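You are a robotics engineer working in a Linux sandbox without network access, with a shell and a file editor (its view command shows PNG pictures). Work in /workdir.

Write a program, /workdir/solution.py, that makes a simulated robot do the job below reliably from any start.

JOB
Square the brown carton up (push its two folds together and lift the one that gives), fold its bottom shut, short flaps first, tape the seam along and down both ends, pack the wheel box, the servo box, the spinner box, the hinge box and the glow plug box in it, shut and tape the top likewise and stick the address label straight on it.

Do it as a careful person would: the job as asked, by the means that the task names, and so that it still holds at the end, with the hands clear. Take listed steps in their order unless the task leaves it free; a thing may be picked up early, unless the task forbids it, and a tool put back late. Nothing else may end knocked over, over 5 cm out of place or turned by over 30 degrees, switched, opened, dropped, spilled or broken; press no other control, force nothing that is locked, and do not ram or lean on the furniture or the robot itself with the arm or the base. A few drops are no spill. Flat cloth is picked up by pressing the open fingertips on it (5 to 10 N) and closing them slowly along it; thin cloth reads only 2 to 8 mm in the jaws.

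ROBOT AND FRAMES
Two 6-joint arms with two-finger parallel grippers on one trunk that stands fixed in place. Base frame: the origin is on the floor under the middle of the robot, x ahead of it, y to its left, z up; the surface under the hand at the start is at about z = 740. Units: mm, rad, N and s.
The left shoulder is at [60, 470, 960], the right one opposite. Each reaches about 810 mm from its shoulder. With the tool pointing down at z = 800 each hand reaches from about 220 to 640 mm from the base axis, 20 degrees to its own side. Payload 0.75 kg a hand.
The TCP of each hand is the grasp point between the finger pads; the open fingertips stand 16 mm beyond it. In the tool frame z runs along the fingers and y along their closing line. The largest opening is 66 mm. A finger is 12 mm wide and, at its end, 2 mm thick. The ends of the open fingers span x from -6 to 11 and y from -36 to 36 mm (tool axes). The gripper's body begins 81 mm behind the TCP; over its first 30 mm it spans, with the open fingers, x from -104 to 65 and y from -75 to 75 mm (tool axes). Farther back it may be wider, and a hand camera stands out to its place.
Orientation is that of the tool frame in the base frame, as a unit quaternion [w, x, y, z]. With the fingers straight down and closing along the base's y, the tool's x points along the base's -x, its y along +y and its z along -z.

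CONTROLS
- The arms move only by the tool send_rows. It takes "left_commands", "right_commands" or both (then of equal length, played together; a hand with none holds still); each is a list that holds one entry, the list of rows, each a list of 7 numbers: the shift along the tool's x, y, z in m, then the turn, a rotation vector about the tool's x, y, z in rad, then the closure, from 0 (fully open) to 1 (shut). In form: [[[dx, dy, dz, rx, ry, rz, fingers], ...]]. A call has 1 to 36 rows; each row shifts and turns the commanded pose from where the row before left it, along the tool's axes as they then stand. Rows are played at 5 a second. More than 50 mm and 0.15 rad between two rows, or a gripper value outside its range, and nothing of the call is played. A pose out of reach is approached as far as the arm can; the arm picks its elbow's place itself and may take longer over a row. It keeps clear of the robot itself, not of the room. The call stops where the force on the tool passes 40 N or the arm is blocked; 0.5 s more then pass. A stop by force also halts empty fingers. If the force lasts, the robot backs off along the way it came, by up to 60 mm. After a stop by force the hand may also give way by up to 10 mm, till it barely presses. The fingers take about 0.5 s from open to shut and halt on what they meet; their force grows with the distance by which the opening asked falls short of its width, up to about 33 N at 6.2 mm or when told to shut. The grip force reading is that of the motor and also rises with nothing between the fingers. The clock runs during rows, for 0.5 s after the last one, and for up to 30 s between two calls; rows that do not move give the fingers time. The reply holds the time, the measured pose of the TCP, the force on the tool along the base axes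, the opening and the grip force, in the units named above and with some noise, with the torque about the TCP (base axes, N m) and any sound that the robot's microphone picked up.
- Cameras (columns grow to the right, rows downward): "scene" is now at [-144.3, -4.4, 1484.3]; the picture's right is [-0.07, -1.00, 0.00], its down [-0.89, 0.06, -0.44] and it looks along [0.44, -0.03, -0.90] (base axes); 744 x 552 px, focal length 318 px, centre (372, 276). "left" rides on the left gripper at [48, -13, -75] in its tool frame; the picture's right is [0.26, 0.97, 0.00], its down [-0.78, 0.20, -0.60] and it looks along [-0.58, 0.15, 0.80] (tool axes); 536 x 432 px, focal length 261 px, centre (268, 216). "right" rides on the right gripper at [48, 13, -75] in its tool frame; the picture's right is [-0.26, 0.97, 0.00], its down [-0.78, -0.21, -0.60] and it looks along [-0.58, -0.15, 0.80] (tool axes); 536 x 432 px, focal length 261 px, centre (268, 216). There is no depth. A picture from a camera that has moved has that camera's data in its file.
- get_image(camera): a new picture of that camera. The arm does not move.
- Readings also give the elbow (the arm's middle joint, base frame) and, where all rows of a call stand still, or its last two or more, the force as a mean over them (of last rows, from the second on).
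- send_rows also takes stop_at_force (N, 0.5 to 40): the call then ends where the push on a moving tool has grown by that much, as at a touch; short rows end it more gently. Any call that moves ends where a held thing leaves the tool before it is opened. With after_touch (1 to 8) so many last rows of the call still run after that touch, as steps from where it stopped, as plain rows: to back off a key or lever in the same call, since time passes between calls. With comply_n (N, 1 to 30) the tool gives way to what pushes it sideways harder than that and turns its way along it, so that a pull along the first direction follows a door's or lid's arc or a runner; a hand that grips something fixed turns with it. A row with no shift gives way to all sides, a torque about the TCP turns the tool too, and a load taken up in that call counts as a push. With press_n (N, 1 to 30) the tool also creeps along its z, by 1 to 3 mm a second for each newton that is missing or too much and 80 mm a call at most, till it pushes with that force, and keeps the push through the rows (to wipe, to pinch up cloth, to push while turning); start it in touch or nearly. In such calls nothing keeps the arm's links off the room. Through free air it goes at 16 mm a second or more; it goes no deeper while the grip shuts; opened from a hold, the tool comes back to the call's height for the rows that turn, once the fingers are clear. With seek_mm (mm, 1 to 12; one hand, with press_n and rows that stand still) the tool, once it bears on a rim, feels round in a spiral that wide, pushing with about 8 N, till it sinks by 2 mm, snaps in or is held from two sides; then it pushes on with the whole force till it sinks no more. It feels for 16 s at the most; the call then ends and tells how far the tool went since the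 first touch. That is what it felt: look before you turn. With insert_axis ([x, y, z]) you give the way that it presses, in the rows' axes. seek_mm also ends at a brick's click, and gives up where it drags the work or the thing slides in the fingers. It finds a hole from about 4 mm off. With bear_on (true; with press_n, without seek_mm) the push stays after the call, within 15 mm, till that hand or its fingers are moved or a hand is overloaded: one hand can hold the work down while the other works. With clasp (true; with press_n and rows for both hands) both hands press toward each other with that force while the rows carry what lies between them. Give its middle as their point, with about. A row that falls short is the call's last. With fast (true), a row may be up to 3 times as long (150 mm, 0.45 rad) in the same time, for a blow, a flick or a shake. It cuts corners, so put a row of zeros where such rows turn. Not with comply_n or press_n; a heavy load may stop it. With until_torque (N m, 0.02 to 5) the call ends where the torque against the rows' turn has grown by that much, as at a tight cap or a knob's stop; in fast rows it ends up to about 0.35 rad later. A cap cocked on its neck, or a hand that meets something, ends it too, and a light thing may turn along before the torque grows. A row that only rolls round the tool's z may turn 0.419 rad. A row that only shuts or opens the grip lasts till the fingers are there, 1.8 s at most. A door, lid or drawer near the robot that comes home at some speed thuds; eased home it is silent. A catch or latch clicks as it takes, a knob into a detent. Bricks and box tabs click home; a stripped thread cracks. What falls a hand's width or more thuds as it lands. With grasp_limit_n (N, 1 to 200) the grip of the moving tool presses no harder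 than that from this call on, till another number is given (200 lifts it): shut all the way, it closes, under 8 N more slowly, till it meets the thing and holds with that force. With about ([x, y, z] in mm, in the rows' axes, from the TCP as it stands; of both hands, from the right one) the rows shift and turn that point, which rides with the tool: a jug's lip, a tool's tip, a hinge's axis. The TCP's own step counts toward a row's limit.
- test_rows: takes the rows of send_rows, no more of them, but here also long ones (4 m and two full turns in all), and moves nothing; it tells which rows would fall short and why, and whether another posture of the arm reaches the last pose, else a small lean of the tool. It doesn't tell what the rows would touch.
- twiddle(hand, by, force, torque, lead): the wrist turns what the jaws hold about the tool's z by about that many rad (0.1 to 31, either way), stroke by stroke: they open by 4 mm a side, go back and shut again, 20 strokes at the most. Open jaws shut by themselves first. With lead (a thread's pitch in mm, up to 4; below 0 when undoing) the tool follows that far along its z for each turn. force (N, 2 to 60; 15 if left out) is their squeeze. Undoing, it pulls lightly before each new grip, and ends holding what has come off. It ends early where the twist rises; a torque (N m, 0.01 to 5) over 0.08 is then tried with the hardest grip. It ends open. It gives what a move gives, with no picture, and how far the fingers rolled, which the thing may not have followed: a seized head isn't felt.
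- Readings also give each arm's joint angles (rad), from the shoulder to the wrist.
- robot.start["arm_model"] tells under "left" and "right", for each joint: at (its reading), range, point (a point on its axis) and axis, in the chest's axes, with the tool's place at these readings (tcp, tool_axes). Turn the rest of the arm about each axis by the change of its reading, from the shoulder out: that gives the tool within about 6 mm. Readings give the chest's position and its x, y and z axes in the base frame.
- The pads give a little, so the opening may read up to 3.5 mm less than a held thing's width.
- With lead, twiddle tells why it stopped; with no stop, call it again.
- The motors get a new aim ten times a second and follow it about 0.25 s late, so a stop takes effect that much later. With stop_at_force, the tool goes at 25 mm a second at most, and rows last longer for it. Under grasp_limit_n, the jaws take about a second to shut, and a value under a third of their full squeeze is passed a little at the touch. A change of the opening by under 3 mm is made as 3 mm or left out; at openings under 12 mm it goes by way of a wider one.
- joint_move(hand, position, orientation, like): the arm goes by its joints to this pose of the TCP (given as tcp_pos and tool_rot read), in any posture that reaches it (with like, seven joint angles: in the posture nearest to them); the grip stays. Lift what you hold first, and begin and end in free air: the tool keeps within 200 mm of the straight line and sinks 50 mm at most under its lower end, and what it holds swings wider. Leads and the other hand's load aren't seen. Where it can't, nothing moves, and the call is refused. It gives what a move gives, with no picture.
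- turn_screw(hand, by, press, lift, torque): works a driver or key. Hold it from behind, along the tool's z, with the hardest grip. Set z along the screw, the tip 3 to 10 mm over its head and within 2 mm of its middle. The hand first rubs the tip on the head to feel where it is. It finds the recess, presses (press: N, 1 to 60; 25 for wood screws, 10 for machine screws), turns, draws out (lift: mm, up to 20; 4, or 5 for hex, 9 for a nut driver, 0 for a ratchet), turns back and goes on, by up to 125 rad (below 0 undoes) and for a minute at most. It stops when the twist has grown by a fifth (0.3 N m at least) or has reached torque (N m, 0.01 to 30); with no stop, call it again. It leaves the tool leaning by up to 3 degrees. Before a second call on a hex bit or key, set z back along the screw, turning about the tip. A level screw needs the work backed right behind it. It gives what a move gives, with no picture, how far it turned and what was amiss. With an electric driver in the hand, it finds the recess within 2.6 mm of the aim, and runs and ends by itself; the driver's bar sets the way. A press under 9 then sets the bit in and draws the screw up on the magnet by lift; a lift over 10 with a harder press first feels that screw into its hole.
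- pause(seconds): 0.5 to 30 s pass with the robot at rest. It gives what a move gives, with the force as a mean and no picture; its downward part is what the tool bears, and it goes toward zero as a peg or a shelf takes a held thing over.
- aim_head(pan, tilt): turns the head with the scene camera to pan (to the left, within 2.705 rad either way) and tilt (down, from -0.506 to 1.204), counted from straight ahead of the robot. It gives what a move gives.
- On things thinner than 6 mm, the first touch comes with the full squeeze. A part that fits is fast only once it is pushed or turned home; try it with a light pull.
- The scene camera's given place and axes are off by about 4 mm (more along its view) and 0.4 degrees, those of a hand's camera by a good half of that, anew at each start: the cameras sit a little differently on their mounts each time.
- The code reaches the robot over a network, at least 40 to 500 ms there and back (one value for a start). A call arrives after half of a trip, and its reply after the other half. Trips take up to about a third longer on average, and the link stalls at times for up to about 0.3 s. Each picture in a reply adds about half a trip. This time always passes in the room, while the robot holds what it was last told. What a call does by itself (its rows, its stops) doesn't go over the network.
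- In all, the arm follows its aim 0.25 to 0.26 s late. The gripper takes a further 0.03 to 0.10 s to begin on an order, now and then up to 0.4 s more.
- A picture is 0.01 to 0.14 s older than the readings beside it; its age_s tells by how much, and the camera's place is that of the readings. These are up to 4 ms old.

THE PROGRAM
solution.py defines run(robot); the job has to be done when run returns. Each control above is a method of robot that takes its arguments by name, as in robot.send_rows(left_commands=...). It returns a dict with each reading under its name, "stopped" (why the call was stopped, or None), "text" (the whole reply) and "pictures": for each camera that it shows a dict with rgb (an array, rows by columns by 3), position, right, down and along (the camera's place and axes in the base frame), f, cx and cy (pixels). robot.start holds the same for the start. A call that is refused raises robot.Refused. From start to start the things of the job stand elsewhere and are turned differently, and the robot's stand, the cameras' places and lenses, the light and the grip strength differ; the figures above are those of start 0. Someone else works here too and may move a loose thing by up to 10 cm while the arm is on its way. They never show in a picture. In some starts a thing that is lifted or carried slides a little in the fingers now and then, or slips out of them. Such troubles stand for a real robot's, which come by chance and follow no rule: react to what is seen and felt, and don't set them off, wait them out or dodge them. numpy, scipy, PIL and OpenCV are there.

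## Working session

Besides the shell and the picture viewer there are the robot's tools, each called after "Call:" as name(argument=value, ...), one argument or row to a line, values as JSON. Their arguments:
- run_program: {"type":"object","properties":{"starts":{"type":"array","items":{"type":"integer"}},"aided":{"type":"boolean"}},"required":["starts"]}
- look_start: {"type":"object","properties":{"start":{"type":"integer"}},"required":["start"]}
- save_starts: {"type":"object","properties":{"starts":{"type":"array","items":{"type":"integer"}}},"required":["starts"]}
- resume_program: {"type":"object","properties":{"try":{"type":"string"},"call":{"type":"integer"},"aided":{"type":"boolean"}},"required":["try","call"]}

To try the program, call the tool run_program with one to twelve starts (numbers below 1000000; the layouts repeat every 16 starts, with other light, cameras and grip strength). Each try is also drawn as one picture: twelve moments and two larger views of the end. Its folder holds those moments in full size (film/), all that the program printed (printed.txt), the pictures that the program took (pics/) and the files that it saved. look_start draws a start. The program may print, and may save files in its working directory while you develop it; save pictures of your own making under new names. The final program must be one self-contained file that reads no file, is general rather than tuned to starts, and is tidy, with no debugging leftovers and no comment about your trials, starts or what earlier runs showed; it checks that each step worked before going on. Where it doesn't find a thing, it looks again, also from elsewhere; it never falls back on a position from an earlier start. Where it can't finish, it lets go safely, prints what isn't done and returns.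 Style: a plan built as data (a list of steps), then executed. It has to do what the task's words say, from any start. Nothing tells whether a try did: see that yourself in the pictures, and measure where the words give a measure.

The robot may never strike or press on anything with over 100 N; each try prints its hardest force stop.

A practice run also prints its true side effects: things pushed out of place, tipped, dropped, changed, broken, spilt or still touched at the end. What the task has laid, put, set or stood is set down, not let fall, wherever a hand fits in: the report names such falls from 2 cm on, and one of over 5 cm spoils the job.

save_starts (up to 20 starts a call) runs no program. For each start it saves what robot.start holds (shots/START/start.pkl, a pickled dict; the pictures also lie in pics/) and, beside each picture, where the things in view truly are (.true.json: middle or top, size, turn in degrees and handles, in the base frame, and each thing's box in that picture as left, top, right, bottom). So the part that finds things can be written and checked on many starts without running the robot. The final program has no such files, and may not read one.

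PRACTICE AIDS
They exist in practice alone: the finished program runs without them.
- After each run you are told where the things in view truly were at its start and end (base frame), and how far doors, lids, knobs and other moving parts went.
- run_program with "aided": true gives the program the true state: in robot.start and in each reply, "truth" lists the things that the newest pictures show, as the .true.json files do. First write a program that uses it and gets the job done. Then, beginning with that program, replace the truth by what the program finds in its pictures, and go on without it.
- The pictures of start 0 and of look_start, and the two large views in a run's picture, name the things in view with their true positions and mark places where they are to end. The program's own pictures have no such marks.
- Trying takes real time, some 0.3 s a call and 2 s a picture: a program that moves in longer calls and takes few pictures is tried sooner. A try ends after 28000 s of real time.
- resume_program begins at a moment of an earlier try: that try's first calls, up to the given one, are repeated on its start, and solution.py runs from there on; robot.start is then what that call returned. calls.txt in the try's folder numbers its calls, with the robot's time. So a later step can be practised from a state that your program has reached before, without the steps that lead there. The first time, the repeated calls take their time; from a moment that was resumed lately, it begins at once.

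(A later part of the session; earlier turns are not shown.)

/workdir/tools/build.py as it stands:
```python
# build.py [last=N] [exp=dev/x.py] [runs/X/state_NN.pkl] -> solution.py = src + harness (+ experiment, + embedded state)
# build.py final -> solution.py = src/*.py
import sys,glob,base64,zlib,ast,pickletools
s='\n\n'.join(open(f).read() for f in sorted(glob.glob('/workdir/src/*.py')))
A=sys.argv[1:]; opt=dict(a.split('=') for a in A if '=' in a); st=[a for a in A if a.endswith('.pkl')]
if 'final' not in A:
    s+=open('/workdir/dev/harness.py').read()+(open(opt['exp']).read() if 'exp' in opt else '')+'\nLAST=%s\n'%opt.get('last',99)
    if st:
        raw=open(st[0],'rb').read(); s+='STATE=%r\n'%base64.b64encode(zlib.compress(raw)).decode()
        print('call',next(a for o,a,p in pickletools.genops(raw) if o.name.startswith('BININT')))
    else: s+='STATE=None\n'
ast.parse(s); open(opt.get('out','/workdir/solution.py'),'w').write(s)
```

```bash
cd /workdir; cat src/60_tape.py src/80_label.py
```

```text
# ---------------------------------------------------------------- taping

ROLLER, NOSE, HELD_AT = vec(237, -32, 0), vec(245, -34, -29), vec(50, 0, 0)  # in the gun's frame
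GUN_BALLS = np.array([(-45, 0, 0, 20), (-15, 0, 0, 20), (15, 0, 0, 20), (50, 0, 0, 24), (131, 27, 0, 58),
                      (180, 0, 0, 36), (210, -18, 0, 32), (235, -30, 0, 28)], float)

# The roller's way in the carton's frame: along the seam, height, and the gun's forward lean in degrees.
# It lies inside the carton by as much as the soft arm needs to press the tape on.
UP_THE_END = [(-160, 20, 0), (-138, -11, 0), (-122, -11, 0), (-104, -11, 0), (-104, -11, 0), (-104, 20, 0), (-104, 36, 0)]
ONTO_THE_TOP = [(-104, 52, 0), (-104, 52, 0), (-95, 52, 3), (-75, 51, 10), (-50, 51, 15)]
ALONG_THE_SEAM = [(0, 51, 20), (50, 51, 25), (90, 52, 30), (108, 56, 35), (130, 62, 45), (145, 62, 58), (147, 49, 65)]
DOWN_THE_END = [(130, 46, 68), (102, 46, 68), (102, 46, 68), (100, 24, 68), (100, 4, 68), (100, -14, 68)]
CUTTING = [(112, -14, 55), (122, -14, 40), (135, -14, 32), (165, -14, 32), (190, 24, 20), (170, 104, 20)]


def gun_at(frame, along, height, lean):
    return frame @ tool_at(vec(along, 0, height), np.column_stack([-Z, -X, Y]) @ rot_z(rad(lean)), ROLLER)


def gun_ready(carton):
    """Where the gun hangs nose down beside the carton."""
    return gun_at(carton.base, -160, 215, 0)


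def strip(carton, keys):
    """The gun's poses along part of a strip. The top's strip ends where the bottom's begins. Low down the gun leans
    less, to keep the hand above the robot's stand."""
    keys = [(along, max(height, 7) if carton.stance == 'upright' else height, lean) for along, height, lean in keys]
    return [gun_at(carton.frame, along, height,
                   min(lean, np.interp(carton.frame[2, 3] + height - BENCH, (38, 95), (57, 68))))
            for along, height, lean in keys]


def raising(cell, roll, swivel):
    """The gun's poses as it is tipped up on its nose, so that it does not twist in the fingers, and then lifted.
    A little roll and swivel at the outset lead the wrist past its limits."""
    end, yaw, nose = gun_ready(cell.carton), yaw_of(cell.gun[:3, 0]), apply(cell.gun, NOSE)
    poses = [tool_at(nose - 54 * share * heading(yaw),
                     rot_z(yaw + share * rad(swivel)) @ rot_y(share * PI / 4) @ rot_x(rad(roll) * (1 - share ** 2)), NOSE)
             for share in np.linspace(0, 1, 4)]
    yaw += rad(swivel)
    first, last, turn = apply(poses[-1], HELD_AT), apply(end, HELD_AT), (yaw_of(end[:3, 2]) - yaw) % (2 * PI)
    for share, dip, rise in ((0, 53, 0.3), (0.15, 58, 0.6), (0.3, 65, 0.9), (0.45, 70, 1), (0.6, 75, 1), (0.8, 85, 1),
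                             (1, 90, 1)):
        place = first + (last - first) * (share ** 1.5, share ** 1.5, rise)
        poses.append(tool_at(place, rot_z(yaw + share * turn) @ rot_y(rad(dip)), HELD_AT))
    return poses


def gun_grasp(tilt):
    return tool_at(HELD_AT - 19 * Z, tool_axes((np.sin(rad(tilt)), 0, -np.cos(rad(tilt))), y=-Y), 17 * Z)


@motion('right', 50, ('gun handle', 'gun head', 'carton'), tilt=(30, 37, 23), roll=(0, 5, 9), swivel=(10, 30))
def work_with_the_gun(cell, _, tilt, roll, swivel):
    """From where the hand looks at the gun, where it grasps it, how it lifts it, and a sketch of the taping."""
    keys = UP_THE_END[1::4] + ONTO_THE_TOP[::4] + ALONG_THE_SEAM[3::3] + DOWN_THE_END[1::4] + CUTTING[2:]
    run = [gun @ gun_grasp(tilt) for gun in raising(cell, roll, swivel) + strip(cell.carton, keys)]
    return [shifted(run[0], cell.gun[:3, :3] @ by) for by in ((-50, -15, 125), (-5, -roll, 60))] + run


def take_gun(cell):
    arm = cell.right

    def gun_stays():
        before = cell.gun
        cell.gun = find_gun(cell.look(arm), (before @ pose(ROLL_MIDDLE), (120, 120)))
        if cell.gun is None:
            cell.gun = before
            cell.see_gun()
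        distance, angle = gap(before, cell.gun)
        return distance < 20 and angle < 0.15

    cell.see_gun()
    way = cell.approach(work_with_the_gun, gun_stays)[arm]
    cell.move({arm: way.run[1]})
    cell.settle(arm)
    cell.move({arm: way.run[2]}, speed=90, dwell=1)
    cell.pinch('handle', {arm: 22}, 5)
    arm.hold('tape gun', gun_grasp(way.option['tilt']), GUN_BALLS, way.run[12:0:-1])
    cell.move({arm: way.run[3:13]}, speed=[100] * 3 + [150] * 7)
    cell.make_sure_of(arm)


def holds_gun(cell):
    return cell.right.held == 'tape gun'


@motion('left', FULL_OPENING, tilt=(50, 42, 34), facing=(1, -1))
def hold_on_both_flaps(cell, _, tilt, facing):
    axes = tool_axes(-Z - np.tan(rad(tilt)) * X, y=facing * Y)
    return [cell.carton.frame @ tool_at(vec(55, 0, z), axes, TIP - 8.5 * facing * X) for z in (112, 87, 26)]


@motion('left', 0, lean=(0.6, 0.9, 1.2))
def hold_beside_the_seam(cell, _, lean):
    axes = tool_axes((-lean, 1, -1), x=Y)
    return [cell.carton.frame @ tool_at(vec(30, -56, z), axes, TIP - 8.5 * X) for z in (100, 34)]


def tape_seam(cell):
    """The left hand holds the flaps shut while the gun runs up one end, along the seam and down the other end."""
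    left, right = cell.arms

    def roll(keys, speed=35):
        cell.move({right: [gun @ right.grasp for gun in strip(cell.carton, keys)]}, speed)

    if not right.held:
        take_gun(cell)
    holding = cell.approach(hold_on_both_flaps)
    cell.move(legs(holding, 1), speed=50)
    cell.carton = with_flaps(cell.carton, LONG, 90)
    cell.move({right: gun_ready(cell.carton) @ right.grasp})
    roll(UP_THE_END[:1], 120)
    cell.settle(right)
    cell.heard = ''
    roll(UP_THE_END[1:], [70] + [35] * 5)
    cell.tape_begun = 'rip' in cell.heard
    roll(ONTO_THE_TOP)
    cell.move({left: shifted(left.goal, vec(0, 20, 60))})
    holding = cell.choose(hold_beside_the_seam)
    cell.swing(holding, {left: 0})
    cell.move(legs(holding, 1), speed=50)
    roll(ALONG_THE_SEAM + DOWN_THE_END + CUTTING[:-1], [45] * 7 + [35] * 9 + [60] * 2)
    cell.move(legs(holding, 0, 1))
    cell.park(left)
    roll(CUTTING[-1:], 150)
    cell.move({right: gun_ready(cell.carton) @ right.grasp})
    cell.make_sure_of(right)


def is_taped(cell):
    """Whether tape shows, by its stronger colour, all along the seam and down the end that faces the head."""
    carton, view = cell.see_carton(), cell.look()
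    top, end = LONG_HINGE + CARD, LENGTH / 2 + CARD
    spots = np.array([(x, 0, top) for x in range(-95, 96, 19)] + [(end, 0, top - depth) for depth in (14, 22, 30)])
    on, beside = (np.mean([view.at(apply(carton.frame, spots + y * Y), view.saturation) for y in offsets], 0)
                  for offsets in ((-9, 9), (-48, 48)))
    return cell.tape_begun and (on > 1.2 * beside)[view.sees(apply(carton.frame, spots))].all()


def return_gun(cell):
    if cell.right.held:
        cell.put_back(cell.right)
    cell.park(cell.right)


def gun_is_back(cell):
    before = cell.gun
    cell.see_gun()
    distance, angle = gap(before, cell.gun)
    return not cell.right.held and distance < 30 and angle < rad(15)
# ---------------------------------------------------------------- the label

PINCHED_AT = vec(-40, 0, 0)  # in the label's frame
# The fingertips' way from there, ahead and up. The label droops, so the hand draws back as it lays it down.
PEELING = [(-42, 12), (0, 3), (-12, 6), (-25, 30), (-25, 110)]
LAYING = [(16, 80), (16, 52), (9, 40), (4, 25), (0, 8)]
LEAVING = [(0, 12), (-32, 13), (-70, 40), (-70, 90)]
DABS = (47, 28, 9, -9, -28, -47)


def label_place(carton, side):
    """Where the label goes: on one long flap, along the seam."""
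    return carton.frame @ pose((0, 34 * side, LONG_HINGE + CARD))


def label_route(frame, grasp, keys):
    return [frame @ shifted(grasp, (ahead, 0, up)) for ahead, up in keys]


def label_grasp(facing, tilt, swerve, **_):
    return tool_at(PINCHED_AT, rot_y(rad(tilt)) @ tool_axes(heading(rad(swerve)), y=facing * Z), TIP)


@motion('right', 24, ('label', 'carton'), side=(1, -1), facing=(1, -1), tilt=(20, 28, 36), swerve=(0, -15, 15, 30))
def work_with_the_label(cell, _, **option):
    """The hand pinches the label's free end, peels it off its feeder, lays it on the carton and draws away."""
    peeling = label_route(cell.label, label_grasp(**option), PEELING)
    laying = label_route(label_place(cell.carton, option['side']), label_grasp(**option), LAYING + LEAVING)
    return peeling + [blend(peeling[-1], laying[0], k / 4) for k in (1, 2, 3)] + laying


def take_label(cell):
    arm = cell.right

    def label_stays():
        before, seen = cell.label, find_label(cell.look(), (cell.label, (110, 110)))
        cell.label = before if seen is None else seen
        return gap(before, cell.label)[0] < 12

    cell.park()
    cell.see_carton()
    cell.see_label()
    way = cell.approach(work_with_the_label, label_stays)[arm]
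    cell.settle(arm)
    cell.move({arm: way.run[1]}, speed=60, dwell=1)
    cell.grip({arm: 0})
    cell.move({arm: way.run[2:9]}, speed=[30, 50, 100] + [150] * 4)
    arm.hold('label', label_grasp(**way.option), np.c_[grid((-30, 0, 30), (-20, 20), -20), [20] * 6], way.run[4::-1])


def drooping(x, y, yaw, *bends):
    """The white part of a label that hangs from the fingers as three stiff strips, having slid in them a little."""
    frame, strips = pose(PINCHED_AT, rot_y(bends[0])) @ pose((x, y, 0), rot_z(yaw)) @ pose(-17 * X), []
    for length, bend in zip((38, 38, 23.5), (0, *bends[1:])):
        frame = frame @ pose(axes=rot_y(bend))
        strips.append(apply(frame, cuboid((0, -38, 0), (length, 38, 0))))
        frame = frame @ pose(38 * X)
    return np.array(strips)


def holds_label(cell):
    """Whether the head sees the label in the fingers; notes how it sits there."""
    arm = cell.right
    if not arm.held:
        return False
    view, frame, tilt = cell.look(), arm.at @ inverse(arm.grasp), np.arccos(abs(arm.grasp[2, 1]))
    (x, y, yaw, *_), support = fit([(view, whitish(view))], lambda values: apply(frame, drooping(*values)),
                                   (0, 0, 0, tilt, 0.25, 0.1), (5, 8, 0.15, 0.02, 0.1, 0.1), (12, 8, 4, 3))
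    log('   held', x, y, deg(yaw), support)
    if support < 0.4:
        arm.hold(None)
        return False
    arm.grasp = turned(shifted(arm.grasp, (-x, -y, 0)), -yaw * Z, PINCHED_AT)
    return True


@motion('right', 0, side=(1, -1))
def laying_of_the_label(cell, arm, side):
    return label_route(label_place(cell.carton, side), arm.grasp, LAYING + LEAVING)


@motion('left', 44, ('carton', 'other arm'), tilt=(42, 34, 50), facing=(1, -1))
def pressing_on(cell, _, side, tilt, facing):
    """Dabs all along the label; rubbing would drag the carton."""
    axes = tool_axes(-Z - np.tan(rad(tilt)) * X, y=facing * Y)
    keys = [(95, 80), (60, 35)] + [(x, z) for x in DABS for z in (14, -11, -11, -11, 14)] + [(-40, 70)]
    return [label_place(cell.carton, side) @ tool_at(vec(x, 0, z), axes, TIP - 8.5 * facing * X) for x, z in keys]


def stick_label(cell):
    """The right hand lays the label down and lets go once the left one presses on it."""
    left, right = cell.arms
    if not right.held:
        raise Trouble('no hand holds the label')
    laying = cell.approach(laying_of_the_label)[right]
    pressing = cell.choose(pressing_on, side=laying.option['side'])
    cell.swing(pressing, {left: pressing_on.width})
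    cell.settle(right)
    cell.move({right: laying.run[1:len(LAYING)]}, speed=40)
    cell.move(legs(pressing, 1, 15), speed=70)
    cell.move({right: laying.run[len(LAYING):]}, speed=[20, 30, 100, 100], widths={right: 8})
    right.hold(None)
    cell.label_on_top = label_place(cell.carton, laying.option['side'])
    cell.move(legs(pressing, 15), speed=70)


def label_is_on(cell):
    """Whether the label lies flat, straight and wholly on the carton's top."""
    if cell.label_on_top is None:
        return False
    cell.park()
    top, view = cell.see_carton().frame @ pose((LONG_HINGE + CARD) * Z), cell.look()
    (x, y, yaw), support = fit([(view, whitish(view))], lambda p: apply(top @ pose((*p[:2], 0), rot_z(p[2])), LABEL_WHITE),
                               plan_of(inverse(top) @ cell.label_on_top), (15, 15, 0.1), (12, 8, 4, 3))
    log('   on', x, y, deg(yaw), support)
    return support > 0.7 and abs(yaw) < rad(6) and abs(x) < LENGTH / 2 - LABEL_HALF[0] and abs(y) < 44
```

```bash
cd /workdir; cat src/70_boxes.py; cat dev/harness.py 2>/dev/null || (ls dev; cat tools/build.py)
```

```text
# ---------------------------------------------------------------- the boxes

# Where each box goes: along the seam, and on which side of it. The tall ones stay clear of the short flaps' sweep.
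SLOTS = {'wheel box': (64, 1), 'servo box': (3, 1), 'spinner box': (8, -1), 'hinge box': (-62, 1),
         'glow plug box': (-62, -1)}


def across(lie, quarter):
    return lie[1 - quarter % 2]


def box_grasp(lie, quarter=0, pitch=17, skew=0, roll=0):
    """The tool's pose in a box's frame: turned by some quarters, pitched about the closing line, and askew."""
    lowest = 3.5 + 8.5 * np.sin(rad(pitch)) + (across(lie, quarter) / 2 + 10) * np.sin(rad(abs(roll)))
    height = max(lie[2] - 20, lowest)
    ahead = 10 if lie[0] > 80 else (lie[2] - height) / 2 * np.tan(rad(pitch - 17))
    axes = rot_z(rad(skew)) @ rot_x(rad(roll)) @ tool_axes((-np.sin(rad(pitch)), 0, -np.cos(rad(pitch))), x=X)
    return pose(axes=rot_z(quarter * PI / 2)) @ tool_at(vec(-ahead, 0, height), axes, TIP)


@motion('left', 60, quarter=(0, 2))
def grasp_of_a_box(cell, _, name, **grasp):
    """From where the hand looks at a box, where it grasps it, and the box lifted over its neighbours."""
    frame, lie = cell.boxes[name]
    if across(lie, grasp['quarter']) + 7 * bool(grasp.get('skew')) > 59:
        return []
    at = frame @ box_grasp(lie, **grasp)
    return [shifted(at, -85 * at[:3, 2]), shifted(at, -40 * at[:3, 2]), at, shifted(at, 50 * Z)]


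@motion('left', 60, quarter=(0, 2, 1, 3), pitch=(17, 30, 40), skew=(0, 18, -18), roll=(0, 14, -14))
def carrying_aside(cell, arm, name, spot, quarter, pitch, skew, roll):
    lie = cell.boxes[name][1]
    run = grasp_of_a_box.make(cell, arm, name, quarter=quarter, pitch=pitch, skew=skew, roll=roll)
    down = spot @ shifted(box_grasp(lie, quarter, pitch), np.sin(rad(abs(roll))) * across(lie, quarter) / 2 * Z)
    return run and run + [shifted(down, 50 * Z), down, shifted(down, -70 * down[:3, 2])]


@motion('left', 50, ('carton', 'bench'))
def lowering_into_the_carton(cell, _, name, lie):
    along, side = SLOTS[name]
    base, lean = cell.carton.base, np.sign(along) * rad(15) * (abs(along) > 30)
    slot = base @ pose((along, side * (21 if lie[0] > 80 else 35), 7 if lean else 5), rot_z(-side * PI / 2))
    slot = turned(slot, -lean * base[:3, 1], apply(base, (along - np.sign(along) * lie[1] / 2, 0, 7)))
    down = slot @ box_grasp(lie)
    return [base @ pose((0.3 * along, 15, 222), tool_axes(-Z, x=-side * Y)), shifted(down, -85 * down[:3, 2]),
            shifted(down, -40 * down[:3, 2]), down]


def at_box(cell, action, name):
    """A motion as it applies to one box."""
    return action._replace(width=cell.boxes[name][1][1] + 16, touched=(name,))


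def can_be_taken(cell, name, frame, options=grasp_of_a_box.options):
    """Whether a box that lies there can be taken beside the open carton: as packing needs it, or by other grasps."""
    packing = Carton('upright', cell.packing_place, flaps=rad([-50, 0, -50, 0]))
    supposed = cell.supposing(boxes={**cell.boxes, name: (frame, cell.boxes[name][1])},
                              carton=cell.carton if cell.carton.stance == 'upright' else packing)
    return supposed.weigh(at_box(cell, grasp_of_a_box, name)._replace(options=options), name=name)[0] < 13


def pick_box(cell, action, name):
    """Grasps a box in the best way of a motion that begins with its grasp. Returns that way."""
    arm = cell.left

    def box_stays():
        before, lie = cell.boxes[name]
        found = cell.box_in(cell.look(arm), name, (before, (130, 130)))
        if found and np.array_equal(found[1], lie):
            cell.boxes[name] = found
        else:
            cell.see_box(name)
        frame, now = cell.boxes[name]
        turn = wrap(plan_of(frame)[2] - plan_of(before)[2], PI)
        cell.boxes[name] = on_bench(*frame[:2, 3], plan_of(before)[2] + turn), now
        return norm(frame[:2, 3] - before[:2, 3]) < 14 and abs(turn) < 0.2 and np.array_equal(now, lie)

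    way = cell.approach(at_box(cell, action, name), box_stays, name=name)[arm]
    width = across(cell.boxes[name][1], way.option['quarter'])
    cell.move({arm: way.run[1]}, widths={arm: width + 20})
    cell.settle(arm)
    cell.move({arm: way.run[2]}, speed=60, dwell=1)
    cell.pinch(name, {arm: width - 2}, 5)
    frame, lie = cell.boxes[name]
    arm.hold(name, inverse(frame) @ way.run[2], [(0, 0, lie[2] / 2, norm(lie[:2]) / 2)],
             [shifted(way.run[2], 120 * Z), way.run[3], way.run[2], way.run[0]])
    return way


def set_down(cell):
    """Opens the left hand's fingers a little. Returns whether its box was still between them."""
    arm = cell.left
    held = arm.width > arm.girth - 6
    cell.grip({arm: arm.girth + 9})
    arm.hold(None)
    return held


def room_needed(cell, carton):
    """Balls (centres, radii) that cover where the carton will stand, and where the left hand goes to square it up."""
    taping, packing = on_bench(*cell.taping_place), on_bench(*cell.packing_place)
    centres = np.vstack([apply(taping, [(0, 0, 20)]), apply(packing, grid((-55, 0, 55), (-20, 20), 20))])
    radii = vec(160, *[105] * 6)
    if carton.stance == 'lying':
        track = cell.supposing(boxes={}, carton=carton).choose(push_on_the_folds)[cell.left].track
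        hand, sizes = cell.left.balls(track, 0)
        edge = apply(carton.base, grid(np.linspace(-110, 110, 9), [(LENGTH + WIDTH) / 2 - 15], 10))
        centres, radii = np.vstack([centres, edge, *hand]), np.r_[radii, [28] * 9, np.tile(sizes + 8, len(hand))]
    return centres, radii


def keeps_out(lie, frame, room):
    return (box_distance(*block(lie * (-0.5, -0.5, 0), lie * (0.5, 0.5, 1), frame), room[0]) > room[1]).all()


def may_stay(cell, name, room):
    frame, lie = cell.boxes[name]
    return keeps_out(lie, frame, room) and can_be_taken(cell, name, frame, carrying_aside.options)


def free_spots(cell, name, room, count=5):
    """The nearest frames to which a box can be moved."""
    (frame, lie), shoulder = cell.boxes[name], cell.left.shoulder
    places = apply(cell.mat, grid(np.arange(FRONT_EDGE + 45, 160, 22), np.arange(LEFT_EDGE - 45, 200, -22), 10))
    reach = norm((places - shoulder)[:, :2], axis=1)
    gaps = np.min([box_distance(*box, places) for box in cell.obstacles('bench', name).values()], axis=0)
    usable = (reach > 230) & (reach < 540) & (gaps > lie[1] / 2 + 30) & (gaps > lie[0] / 2 + 12)
    effort = norm(places - frame[:3, 3], axis=1) + 3 * np.maximum(0, lie[0] / 2 + 40 - gaps)
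    spots = []
    for place in places[usable][np.argsort(effort[usable])]:
        spot = on_bench(*place[:2], plan_of(frame)[2] + yaw_of(place - shoulder) - yaw_of(frame[:3, 3] - shoulder))
        if (all(gap(spot, other)[0] > 40 for other in spots) and keeps_out(lie, shifted(spot, -12 * Y), room)
                and can_be_taken(cell, name, shifted(spot, -12 * Y))):
            spots.append(spot)
        if len(spots) == count:
            break
    return spots


def move_aside(cell, name, room):
    arm = cell.left
    way = pick_box(cell, carrying_aside._replace(shared=choices(spot=free_spots(cell, name, room))), name)
    cell.move({arm: way.run[3]}, speed=100)
    cell.make_sure_of(arm)
    cell.move({arm: way.run[4:6]}, speed=[150, 60], dwell=1)
    held = set_down(cell)
    cell.move({arm: way.run[6]})
    if not held:
        raise Trouble(f'the {name} has slipped out of the fingers')
    cell.boxes[name] = way.option['spot'], cell.boxes[name][1]


def make_room(cell):
    """Moves aside the boxes that are in the way of the carton or would be out of reach behind it, and the flat carton
    if a hand has no room beside it."""
    nudge = needed_nudge(cell)
    room = room_needed(cell, nudged(cell.carton, **nudge) if nudge else cell.carton)
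    for name in sorted(cell.boxes, key=lambda name: cell.boxes[name][0][1, 3]):
        if not may_stay(cell, name, room):
            move_aside(cell, name, room)
    if nudge:
        nudge_carton(cell, nudge)


def has_room(cell):
    cell.park()
    view = cell.look()
    for name in cell.boxes:
        cell.see_box(name, view)
    if needed_nudge(cell):
        return False
    centres, radii = room_needed(cell, cell.carton)
    return all(may_stay(cell, name, (centres, radii - 8)) for name in cell.boxes)


def pack(cell, name):
    arm = cell.left
    cell.park(cell.right)
    if not arm.held:
        if not can_be_taken(cell, name, cell.boxes[name][0]):
            move_aside(cell, name, room_needed(cell, cell.carton))
        pick_box(cell, grasp_of_a_box, name)
        cell.move({arm: arm.way_back[0]})
        cell.make_sure_of(arm)
    cell.see_carton()
    way = cell.approach(lowering_into_the_carton, name=name, lie=cell.boxes[name][1])[arm]
    cell.make_sure_of(arm)
    cell.move({arm: way.run[1:]}, speed=[150, 120, 50], dwell=1)
    set_down(cell)
    cell.move({arm: way.run[2::-1]})
    del cell.boxes[name]
    cell.look(arm)


def is_packed(cell, name):
    """Whether the box was set down in the carton; if not, it is found again."""
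    if name in cell.boxes and not cell.left.held:
        cell.see_box(name)
    return name not in cell.boxes

# ================= development harness =================
import pickle, builtins, base64, traceback, zlib, time, sys, types
np.set_printoptions(precision=1, suppress=True, linewidth=200)
def log(*a):
    with open('out.txt','a') as f: builtins.print(*a,file=f)
def register():
    m=sys.modules.setdefault('sol',types.ModuleType('sol'))
    for k,v in list(globals().items()):
        if isinstance(v,type) and v.__module__ in('<run_path>','__main__','sol'): v.__module__='sol'; setattr(m,k,v)
class Spy:
    def __init__(s,robot): s.r=robot; s.start=robot.start; s.Refused=robot.Refused; s.n=0; s.truth={}; s.k=0; s.t=0; s.step=''; s.last=robot.start
    def __getattr__(s,name):
        f=getattr(s.r,name)
        def g(**kw):
            r=f(**kw)
            if name!='test_rows': s.n+=1
            if 't' in r: s.t=r['t']; s.last=r
            if name=='get_image': s.truth={t['name']:t for t in r.get('truth',[])}; s.pic=r['pictures'][kw['camera']]
            extra=[l for l in r['text'].split('\n') if not l.startswith(('t:','left_','right_','left joints','right joints','chest','head','stops so','taken'))]
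            if extra and name!='test_rows': log('     TEXT',s.n,[e[:200] for e in extra])
            return r
        return g
VERB=[1]
_play=Body.play
def _p(self,tracks,widths=None):
    goals={a:a.true(t[-1]) for a,t in tracks.items()}
    try: _play(self,tracks,widths)
    finally:
      if VERB[0]: log(f'    m {self.robot.n:3d} {self.robot.t:4.0f}s',*[f"{a.side[0]}{g[:3,3].round().astype(int)} e{a.at[:3,3]-g[:3,3]} {deg(gap(a.at,g)[1]):.1f} F{vec(*self.robot.last[a.side+'_ft_force']).round().astype(int)} w{a.width}" for a,g in goals.items()])
Body.play=_p
_choose=Body.choose
def _c(self,action,**details):
    ways=_choose(self,action,**details); width,obstacles,make=action.width,self.obstacles(*action.touched),action.make
    for a,w in ways.items():
        g=self.gaps(a,w.track,width,obstacles,ways[self.other(a)].track if len(ways)>1 else [self.other(a).aim])
        log('   way',make.__name__,a.side[0],{k:(plan_of(v).round() if np.ndim(v)==2 else v) for k,v in w.option.items()},'cost %.1f'%w.cost,'slack %.2f q5 %.2f q3 %.2f'%(a.slack(w.track),np.abs(w.track[:,4]).min(),w.track[:,2].min()),{k:round(v) for k,v in g.items() if v<12 and k!='bench'})
    return ways
Body.choose=_c
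def truth_line(T):
    s=' '.join(''.join(w[0] for w in n.split()[2:])+'='+str(int(t['now'])) for n,t in sorted(T.items()) if 'now' in t and 'brown' in n)
    for n in('brown carton','brown carton inside'):
        if n in T: s+=f" {n[-3:]}{T[n].get('centre') or T[n].get('top')} {T[n]['yaw']} {T[n].get('tilt')}"
    return s
_look=Cell.look
def _l(self,arm=None):
    v=_look(self,arm); r=self.robot; r.k+=1; p=r.pic; cam=arm.side if arm else 'scene'
    if hasattr(r,'r') and r.step!='survey the bench' or not arm:
        f=f'v{r.k:03d}{cam[0]}'; cv2.imwrite(f+'.png',p['rgb'][:,:,::-1],[cv2.IMWRITE_PNG_COMPRESSION,1])
        pickle.dump(dict(pose=v.pose,f=p['f'],cx=p['cx'],cy=p['cy'],balls=v.balls,screens=v.screens,grey=self.greys.get(cam),truth=r.truth,step=r.step,call=r.n,mat=self.mat,at=[a.at for a in self.arms],grasp=[a.grasp for a in self.arms],
            carton=self.carton and (self.carton.stance,self.carton.plan,self.carton.corner,self.carton.flaps)),open(f+'.pkl','wb'))
        log('    look',f,r.n,truth_line(r.truth) if not arm else '')
    return v
Cell.look=_l
_see=Cell.see_carton
def _s(self,*o):
    c=_see(self,*o); log('   carton',c.stance,c.plan[:2].round(),'az %.0f corner %.0f'%(deg(c.plan[2]),deg(c.corner)),deg(c.flaps).round(),'sup %.2f'%c.support); return c
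Cell.see_carton=_s
_init=Trouble.__init__
def _t(self,*a): log('  TROUBLE',*a); _init(self,*a)
Trouble.__init__=_t
def save(cell,name,number=0):
    r=cell.robot; cell.robot=None; register()
    d=cell.doubtful; cell.doubtful=None if d is None else d.astype('u1')
    pickle.dump((r.n,number,r.k,cell),open(f'state_{name}.pkl','wb')); cell.robot=r; cell.doubtful=d
def begin(robot):
    if not STATE: return Cell(robot),0
    register(); robot.n,number,robot.k,cell=pickle.loads(zlib.decompress(base64.b64decode(STATE))); cell.robot=robot
    if cell.doubtful is not None: cell.doubtful=np.float32(cell.doubtful)
    for k,v in dict(trail=[],attempt=0,label_on_top=None).items(): cell.__dict__.setdefault(k,v)
    for a in cell.arms:
        if not hasattr(a,'grasp'): a.hold(None)
    return cell,number
def steps(cell,first,last=99):
    for number,step in list(enumerate(PLAN))[first:last]:
        r=cell.robot; r.step=step.name; log(f'== {number} {step.name} (call {r.n}, {r.t:.0f}s, cpu {time.process_time():.0f})')
        def check(*a,step=step):
            ok=step.check(*a)
            if not ok: log('  CHECK FAILED',step.name)
            return ok
        amiss=carry_out(cell,step._replace(check=check))
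        if amiss: log('GAVE UP',step.name,amiss); let_go(cell); return False
        save(cell,f'{number+1:02d}',number+1)
    log('END',cell.robot.n,'%.0fs'%cell.robot.t); return True
def experiment(cell,number): steps(cell,number,LAST)
def run(robot):
    try: experiment(*begin(Spy(robot)))
    except Exception: log(traceback.format_exc())
```

```bash
cd /workdir; cat dev/x3.py; cat tools/build.py; cat tools/brief
```

```text
def peek(cell,arm,eye,target):
    eye,target=vec(*eye),vec(*target); az=yaw_of(target-eye)
    if cell.visit({arm:[cell.camera_at(arm,eye,target,az+r) for r in(0,PI,.5,-.5,2.5,-2.5,1.5,-1.5)]},{arm:66}): cell.look(arm)
    else: log('no peek',eye)
def lab(cell,tag='',cams='sl'):
    got=None
    for c in cams:
        cell.look({'s':None,'l':cell.left,'r':cell.right}[c]); got=cell.robot.truth.get('address label') or got
    if got: log('   LABEL',tag,apply(inverse(cell.carton.frame),got['centre']),{k:v for k,v in got.items() if k not in('name','box','size')})
def experiment(cell,number):
    if not steps(cell,23): return
    lab(cell,'end','s')
    # is it really stuck?  roll the carton over in the air and look
    cell.carton=cell.carton.but(flaps=[PI/2]*4); up=cell.carton
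    class Low(Carton): pass
    global TURNING
    TURNING=[(0,r,h-(74 if i<4 else 0),t,p,s) for i,(_,r,h,t,p,s) in enumerate(TURNING)]
    TURNING=[(0,0,122,45,-45,0),(0,0,80,33,-8,100),(0,0,80,33,10,30),(0,0,80,33,10,30)]+TURNING[4:10]
    try:
        w=cell.approach(roll_over._replace(touched=('carton','label','feeder')))
        cell.move(legs(w,1,7),speed=[k[5] for k in TURNING[1:7]]); lab(cell,'50','s')
        for k in(7,8,9): cell.move(legs(w,k,k+1),speed=100); cell.wait(2); lab(cell,k,'slr')
    except Trouble: pass
# build.py [last=N] [exp=dev/x.py] [runs/X/state_NN.pkl] -> solution.py = src + harness (+ experiment, + embedded state)
# build.py final -> solution.py = src/*.py
import sys,glob,base64,zlib,ast,pickletools
s='\n\n'.join(open(f).read() for f in sorted(glob.glob('/workdir/src/*.py')))
A=sys.argv[1:]; opt=dict(a.split('=') for a in A if '=' in a); st=[a for a in A if a.endswith('.pkl')]
if 'final' not in A:
    s+=open('/workdir/dev/harness.py').read()+(open(opt['exp']).read() if 'exp' in opt else '')+'\nLAST=%s\n'%opt.get('last',99)
    if st:
        raw=open(st[0],'rb').read(); s+='STATE=%r\n'%base64.b64encode(zlib.compress(raw)).decode()
        print('call',next(a for o,a,p in pickletools.genops(raw) if o.name.startswith('BININT')))
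    else: s+='STATE=None\n'
ast.parse(s); open(opt.get('out','/workdir/solution.py'),'w').write(s)
#!/bin/bash
# brief RUN START [from-step [to-step]] : log without moves (M=1 keeps them, L=1 keeps looks)
f=/workdir/runs/$(printf %03d $((10#$1)))_start$2/out.txt; a=${3:-0}; b=${4:-99}
awk -v a=$a -v b=$b -v M=$M -v L=$L 'BEGIN{s=a} /^== /{s=$2} s>=a&&s<=b{ if(/^    m /&&M=="")next; if(/^    look/&&L=="")next; if(/^   way/&&M=="")next; print}' $f | sed 's/  */ /g; s/\[ /[/g; s/ \]/]/g; s/'"'"'//g; s/\. / /g; s/\.\]/]/g' | cut -c1-${W:-210}
```

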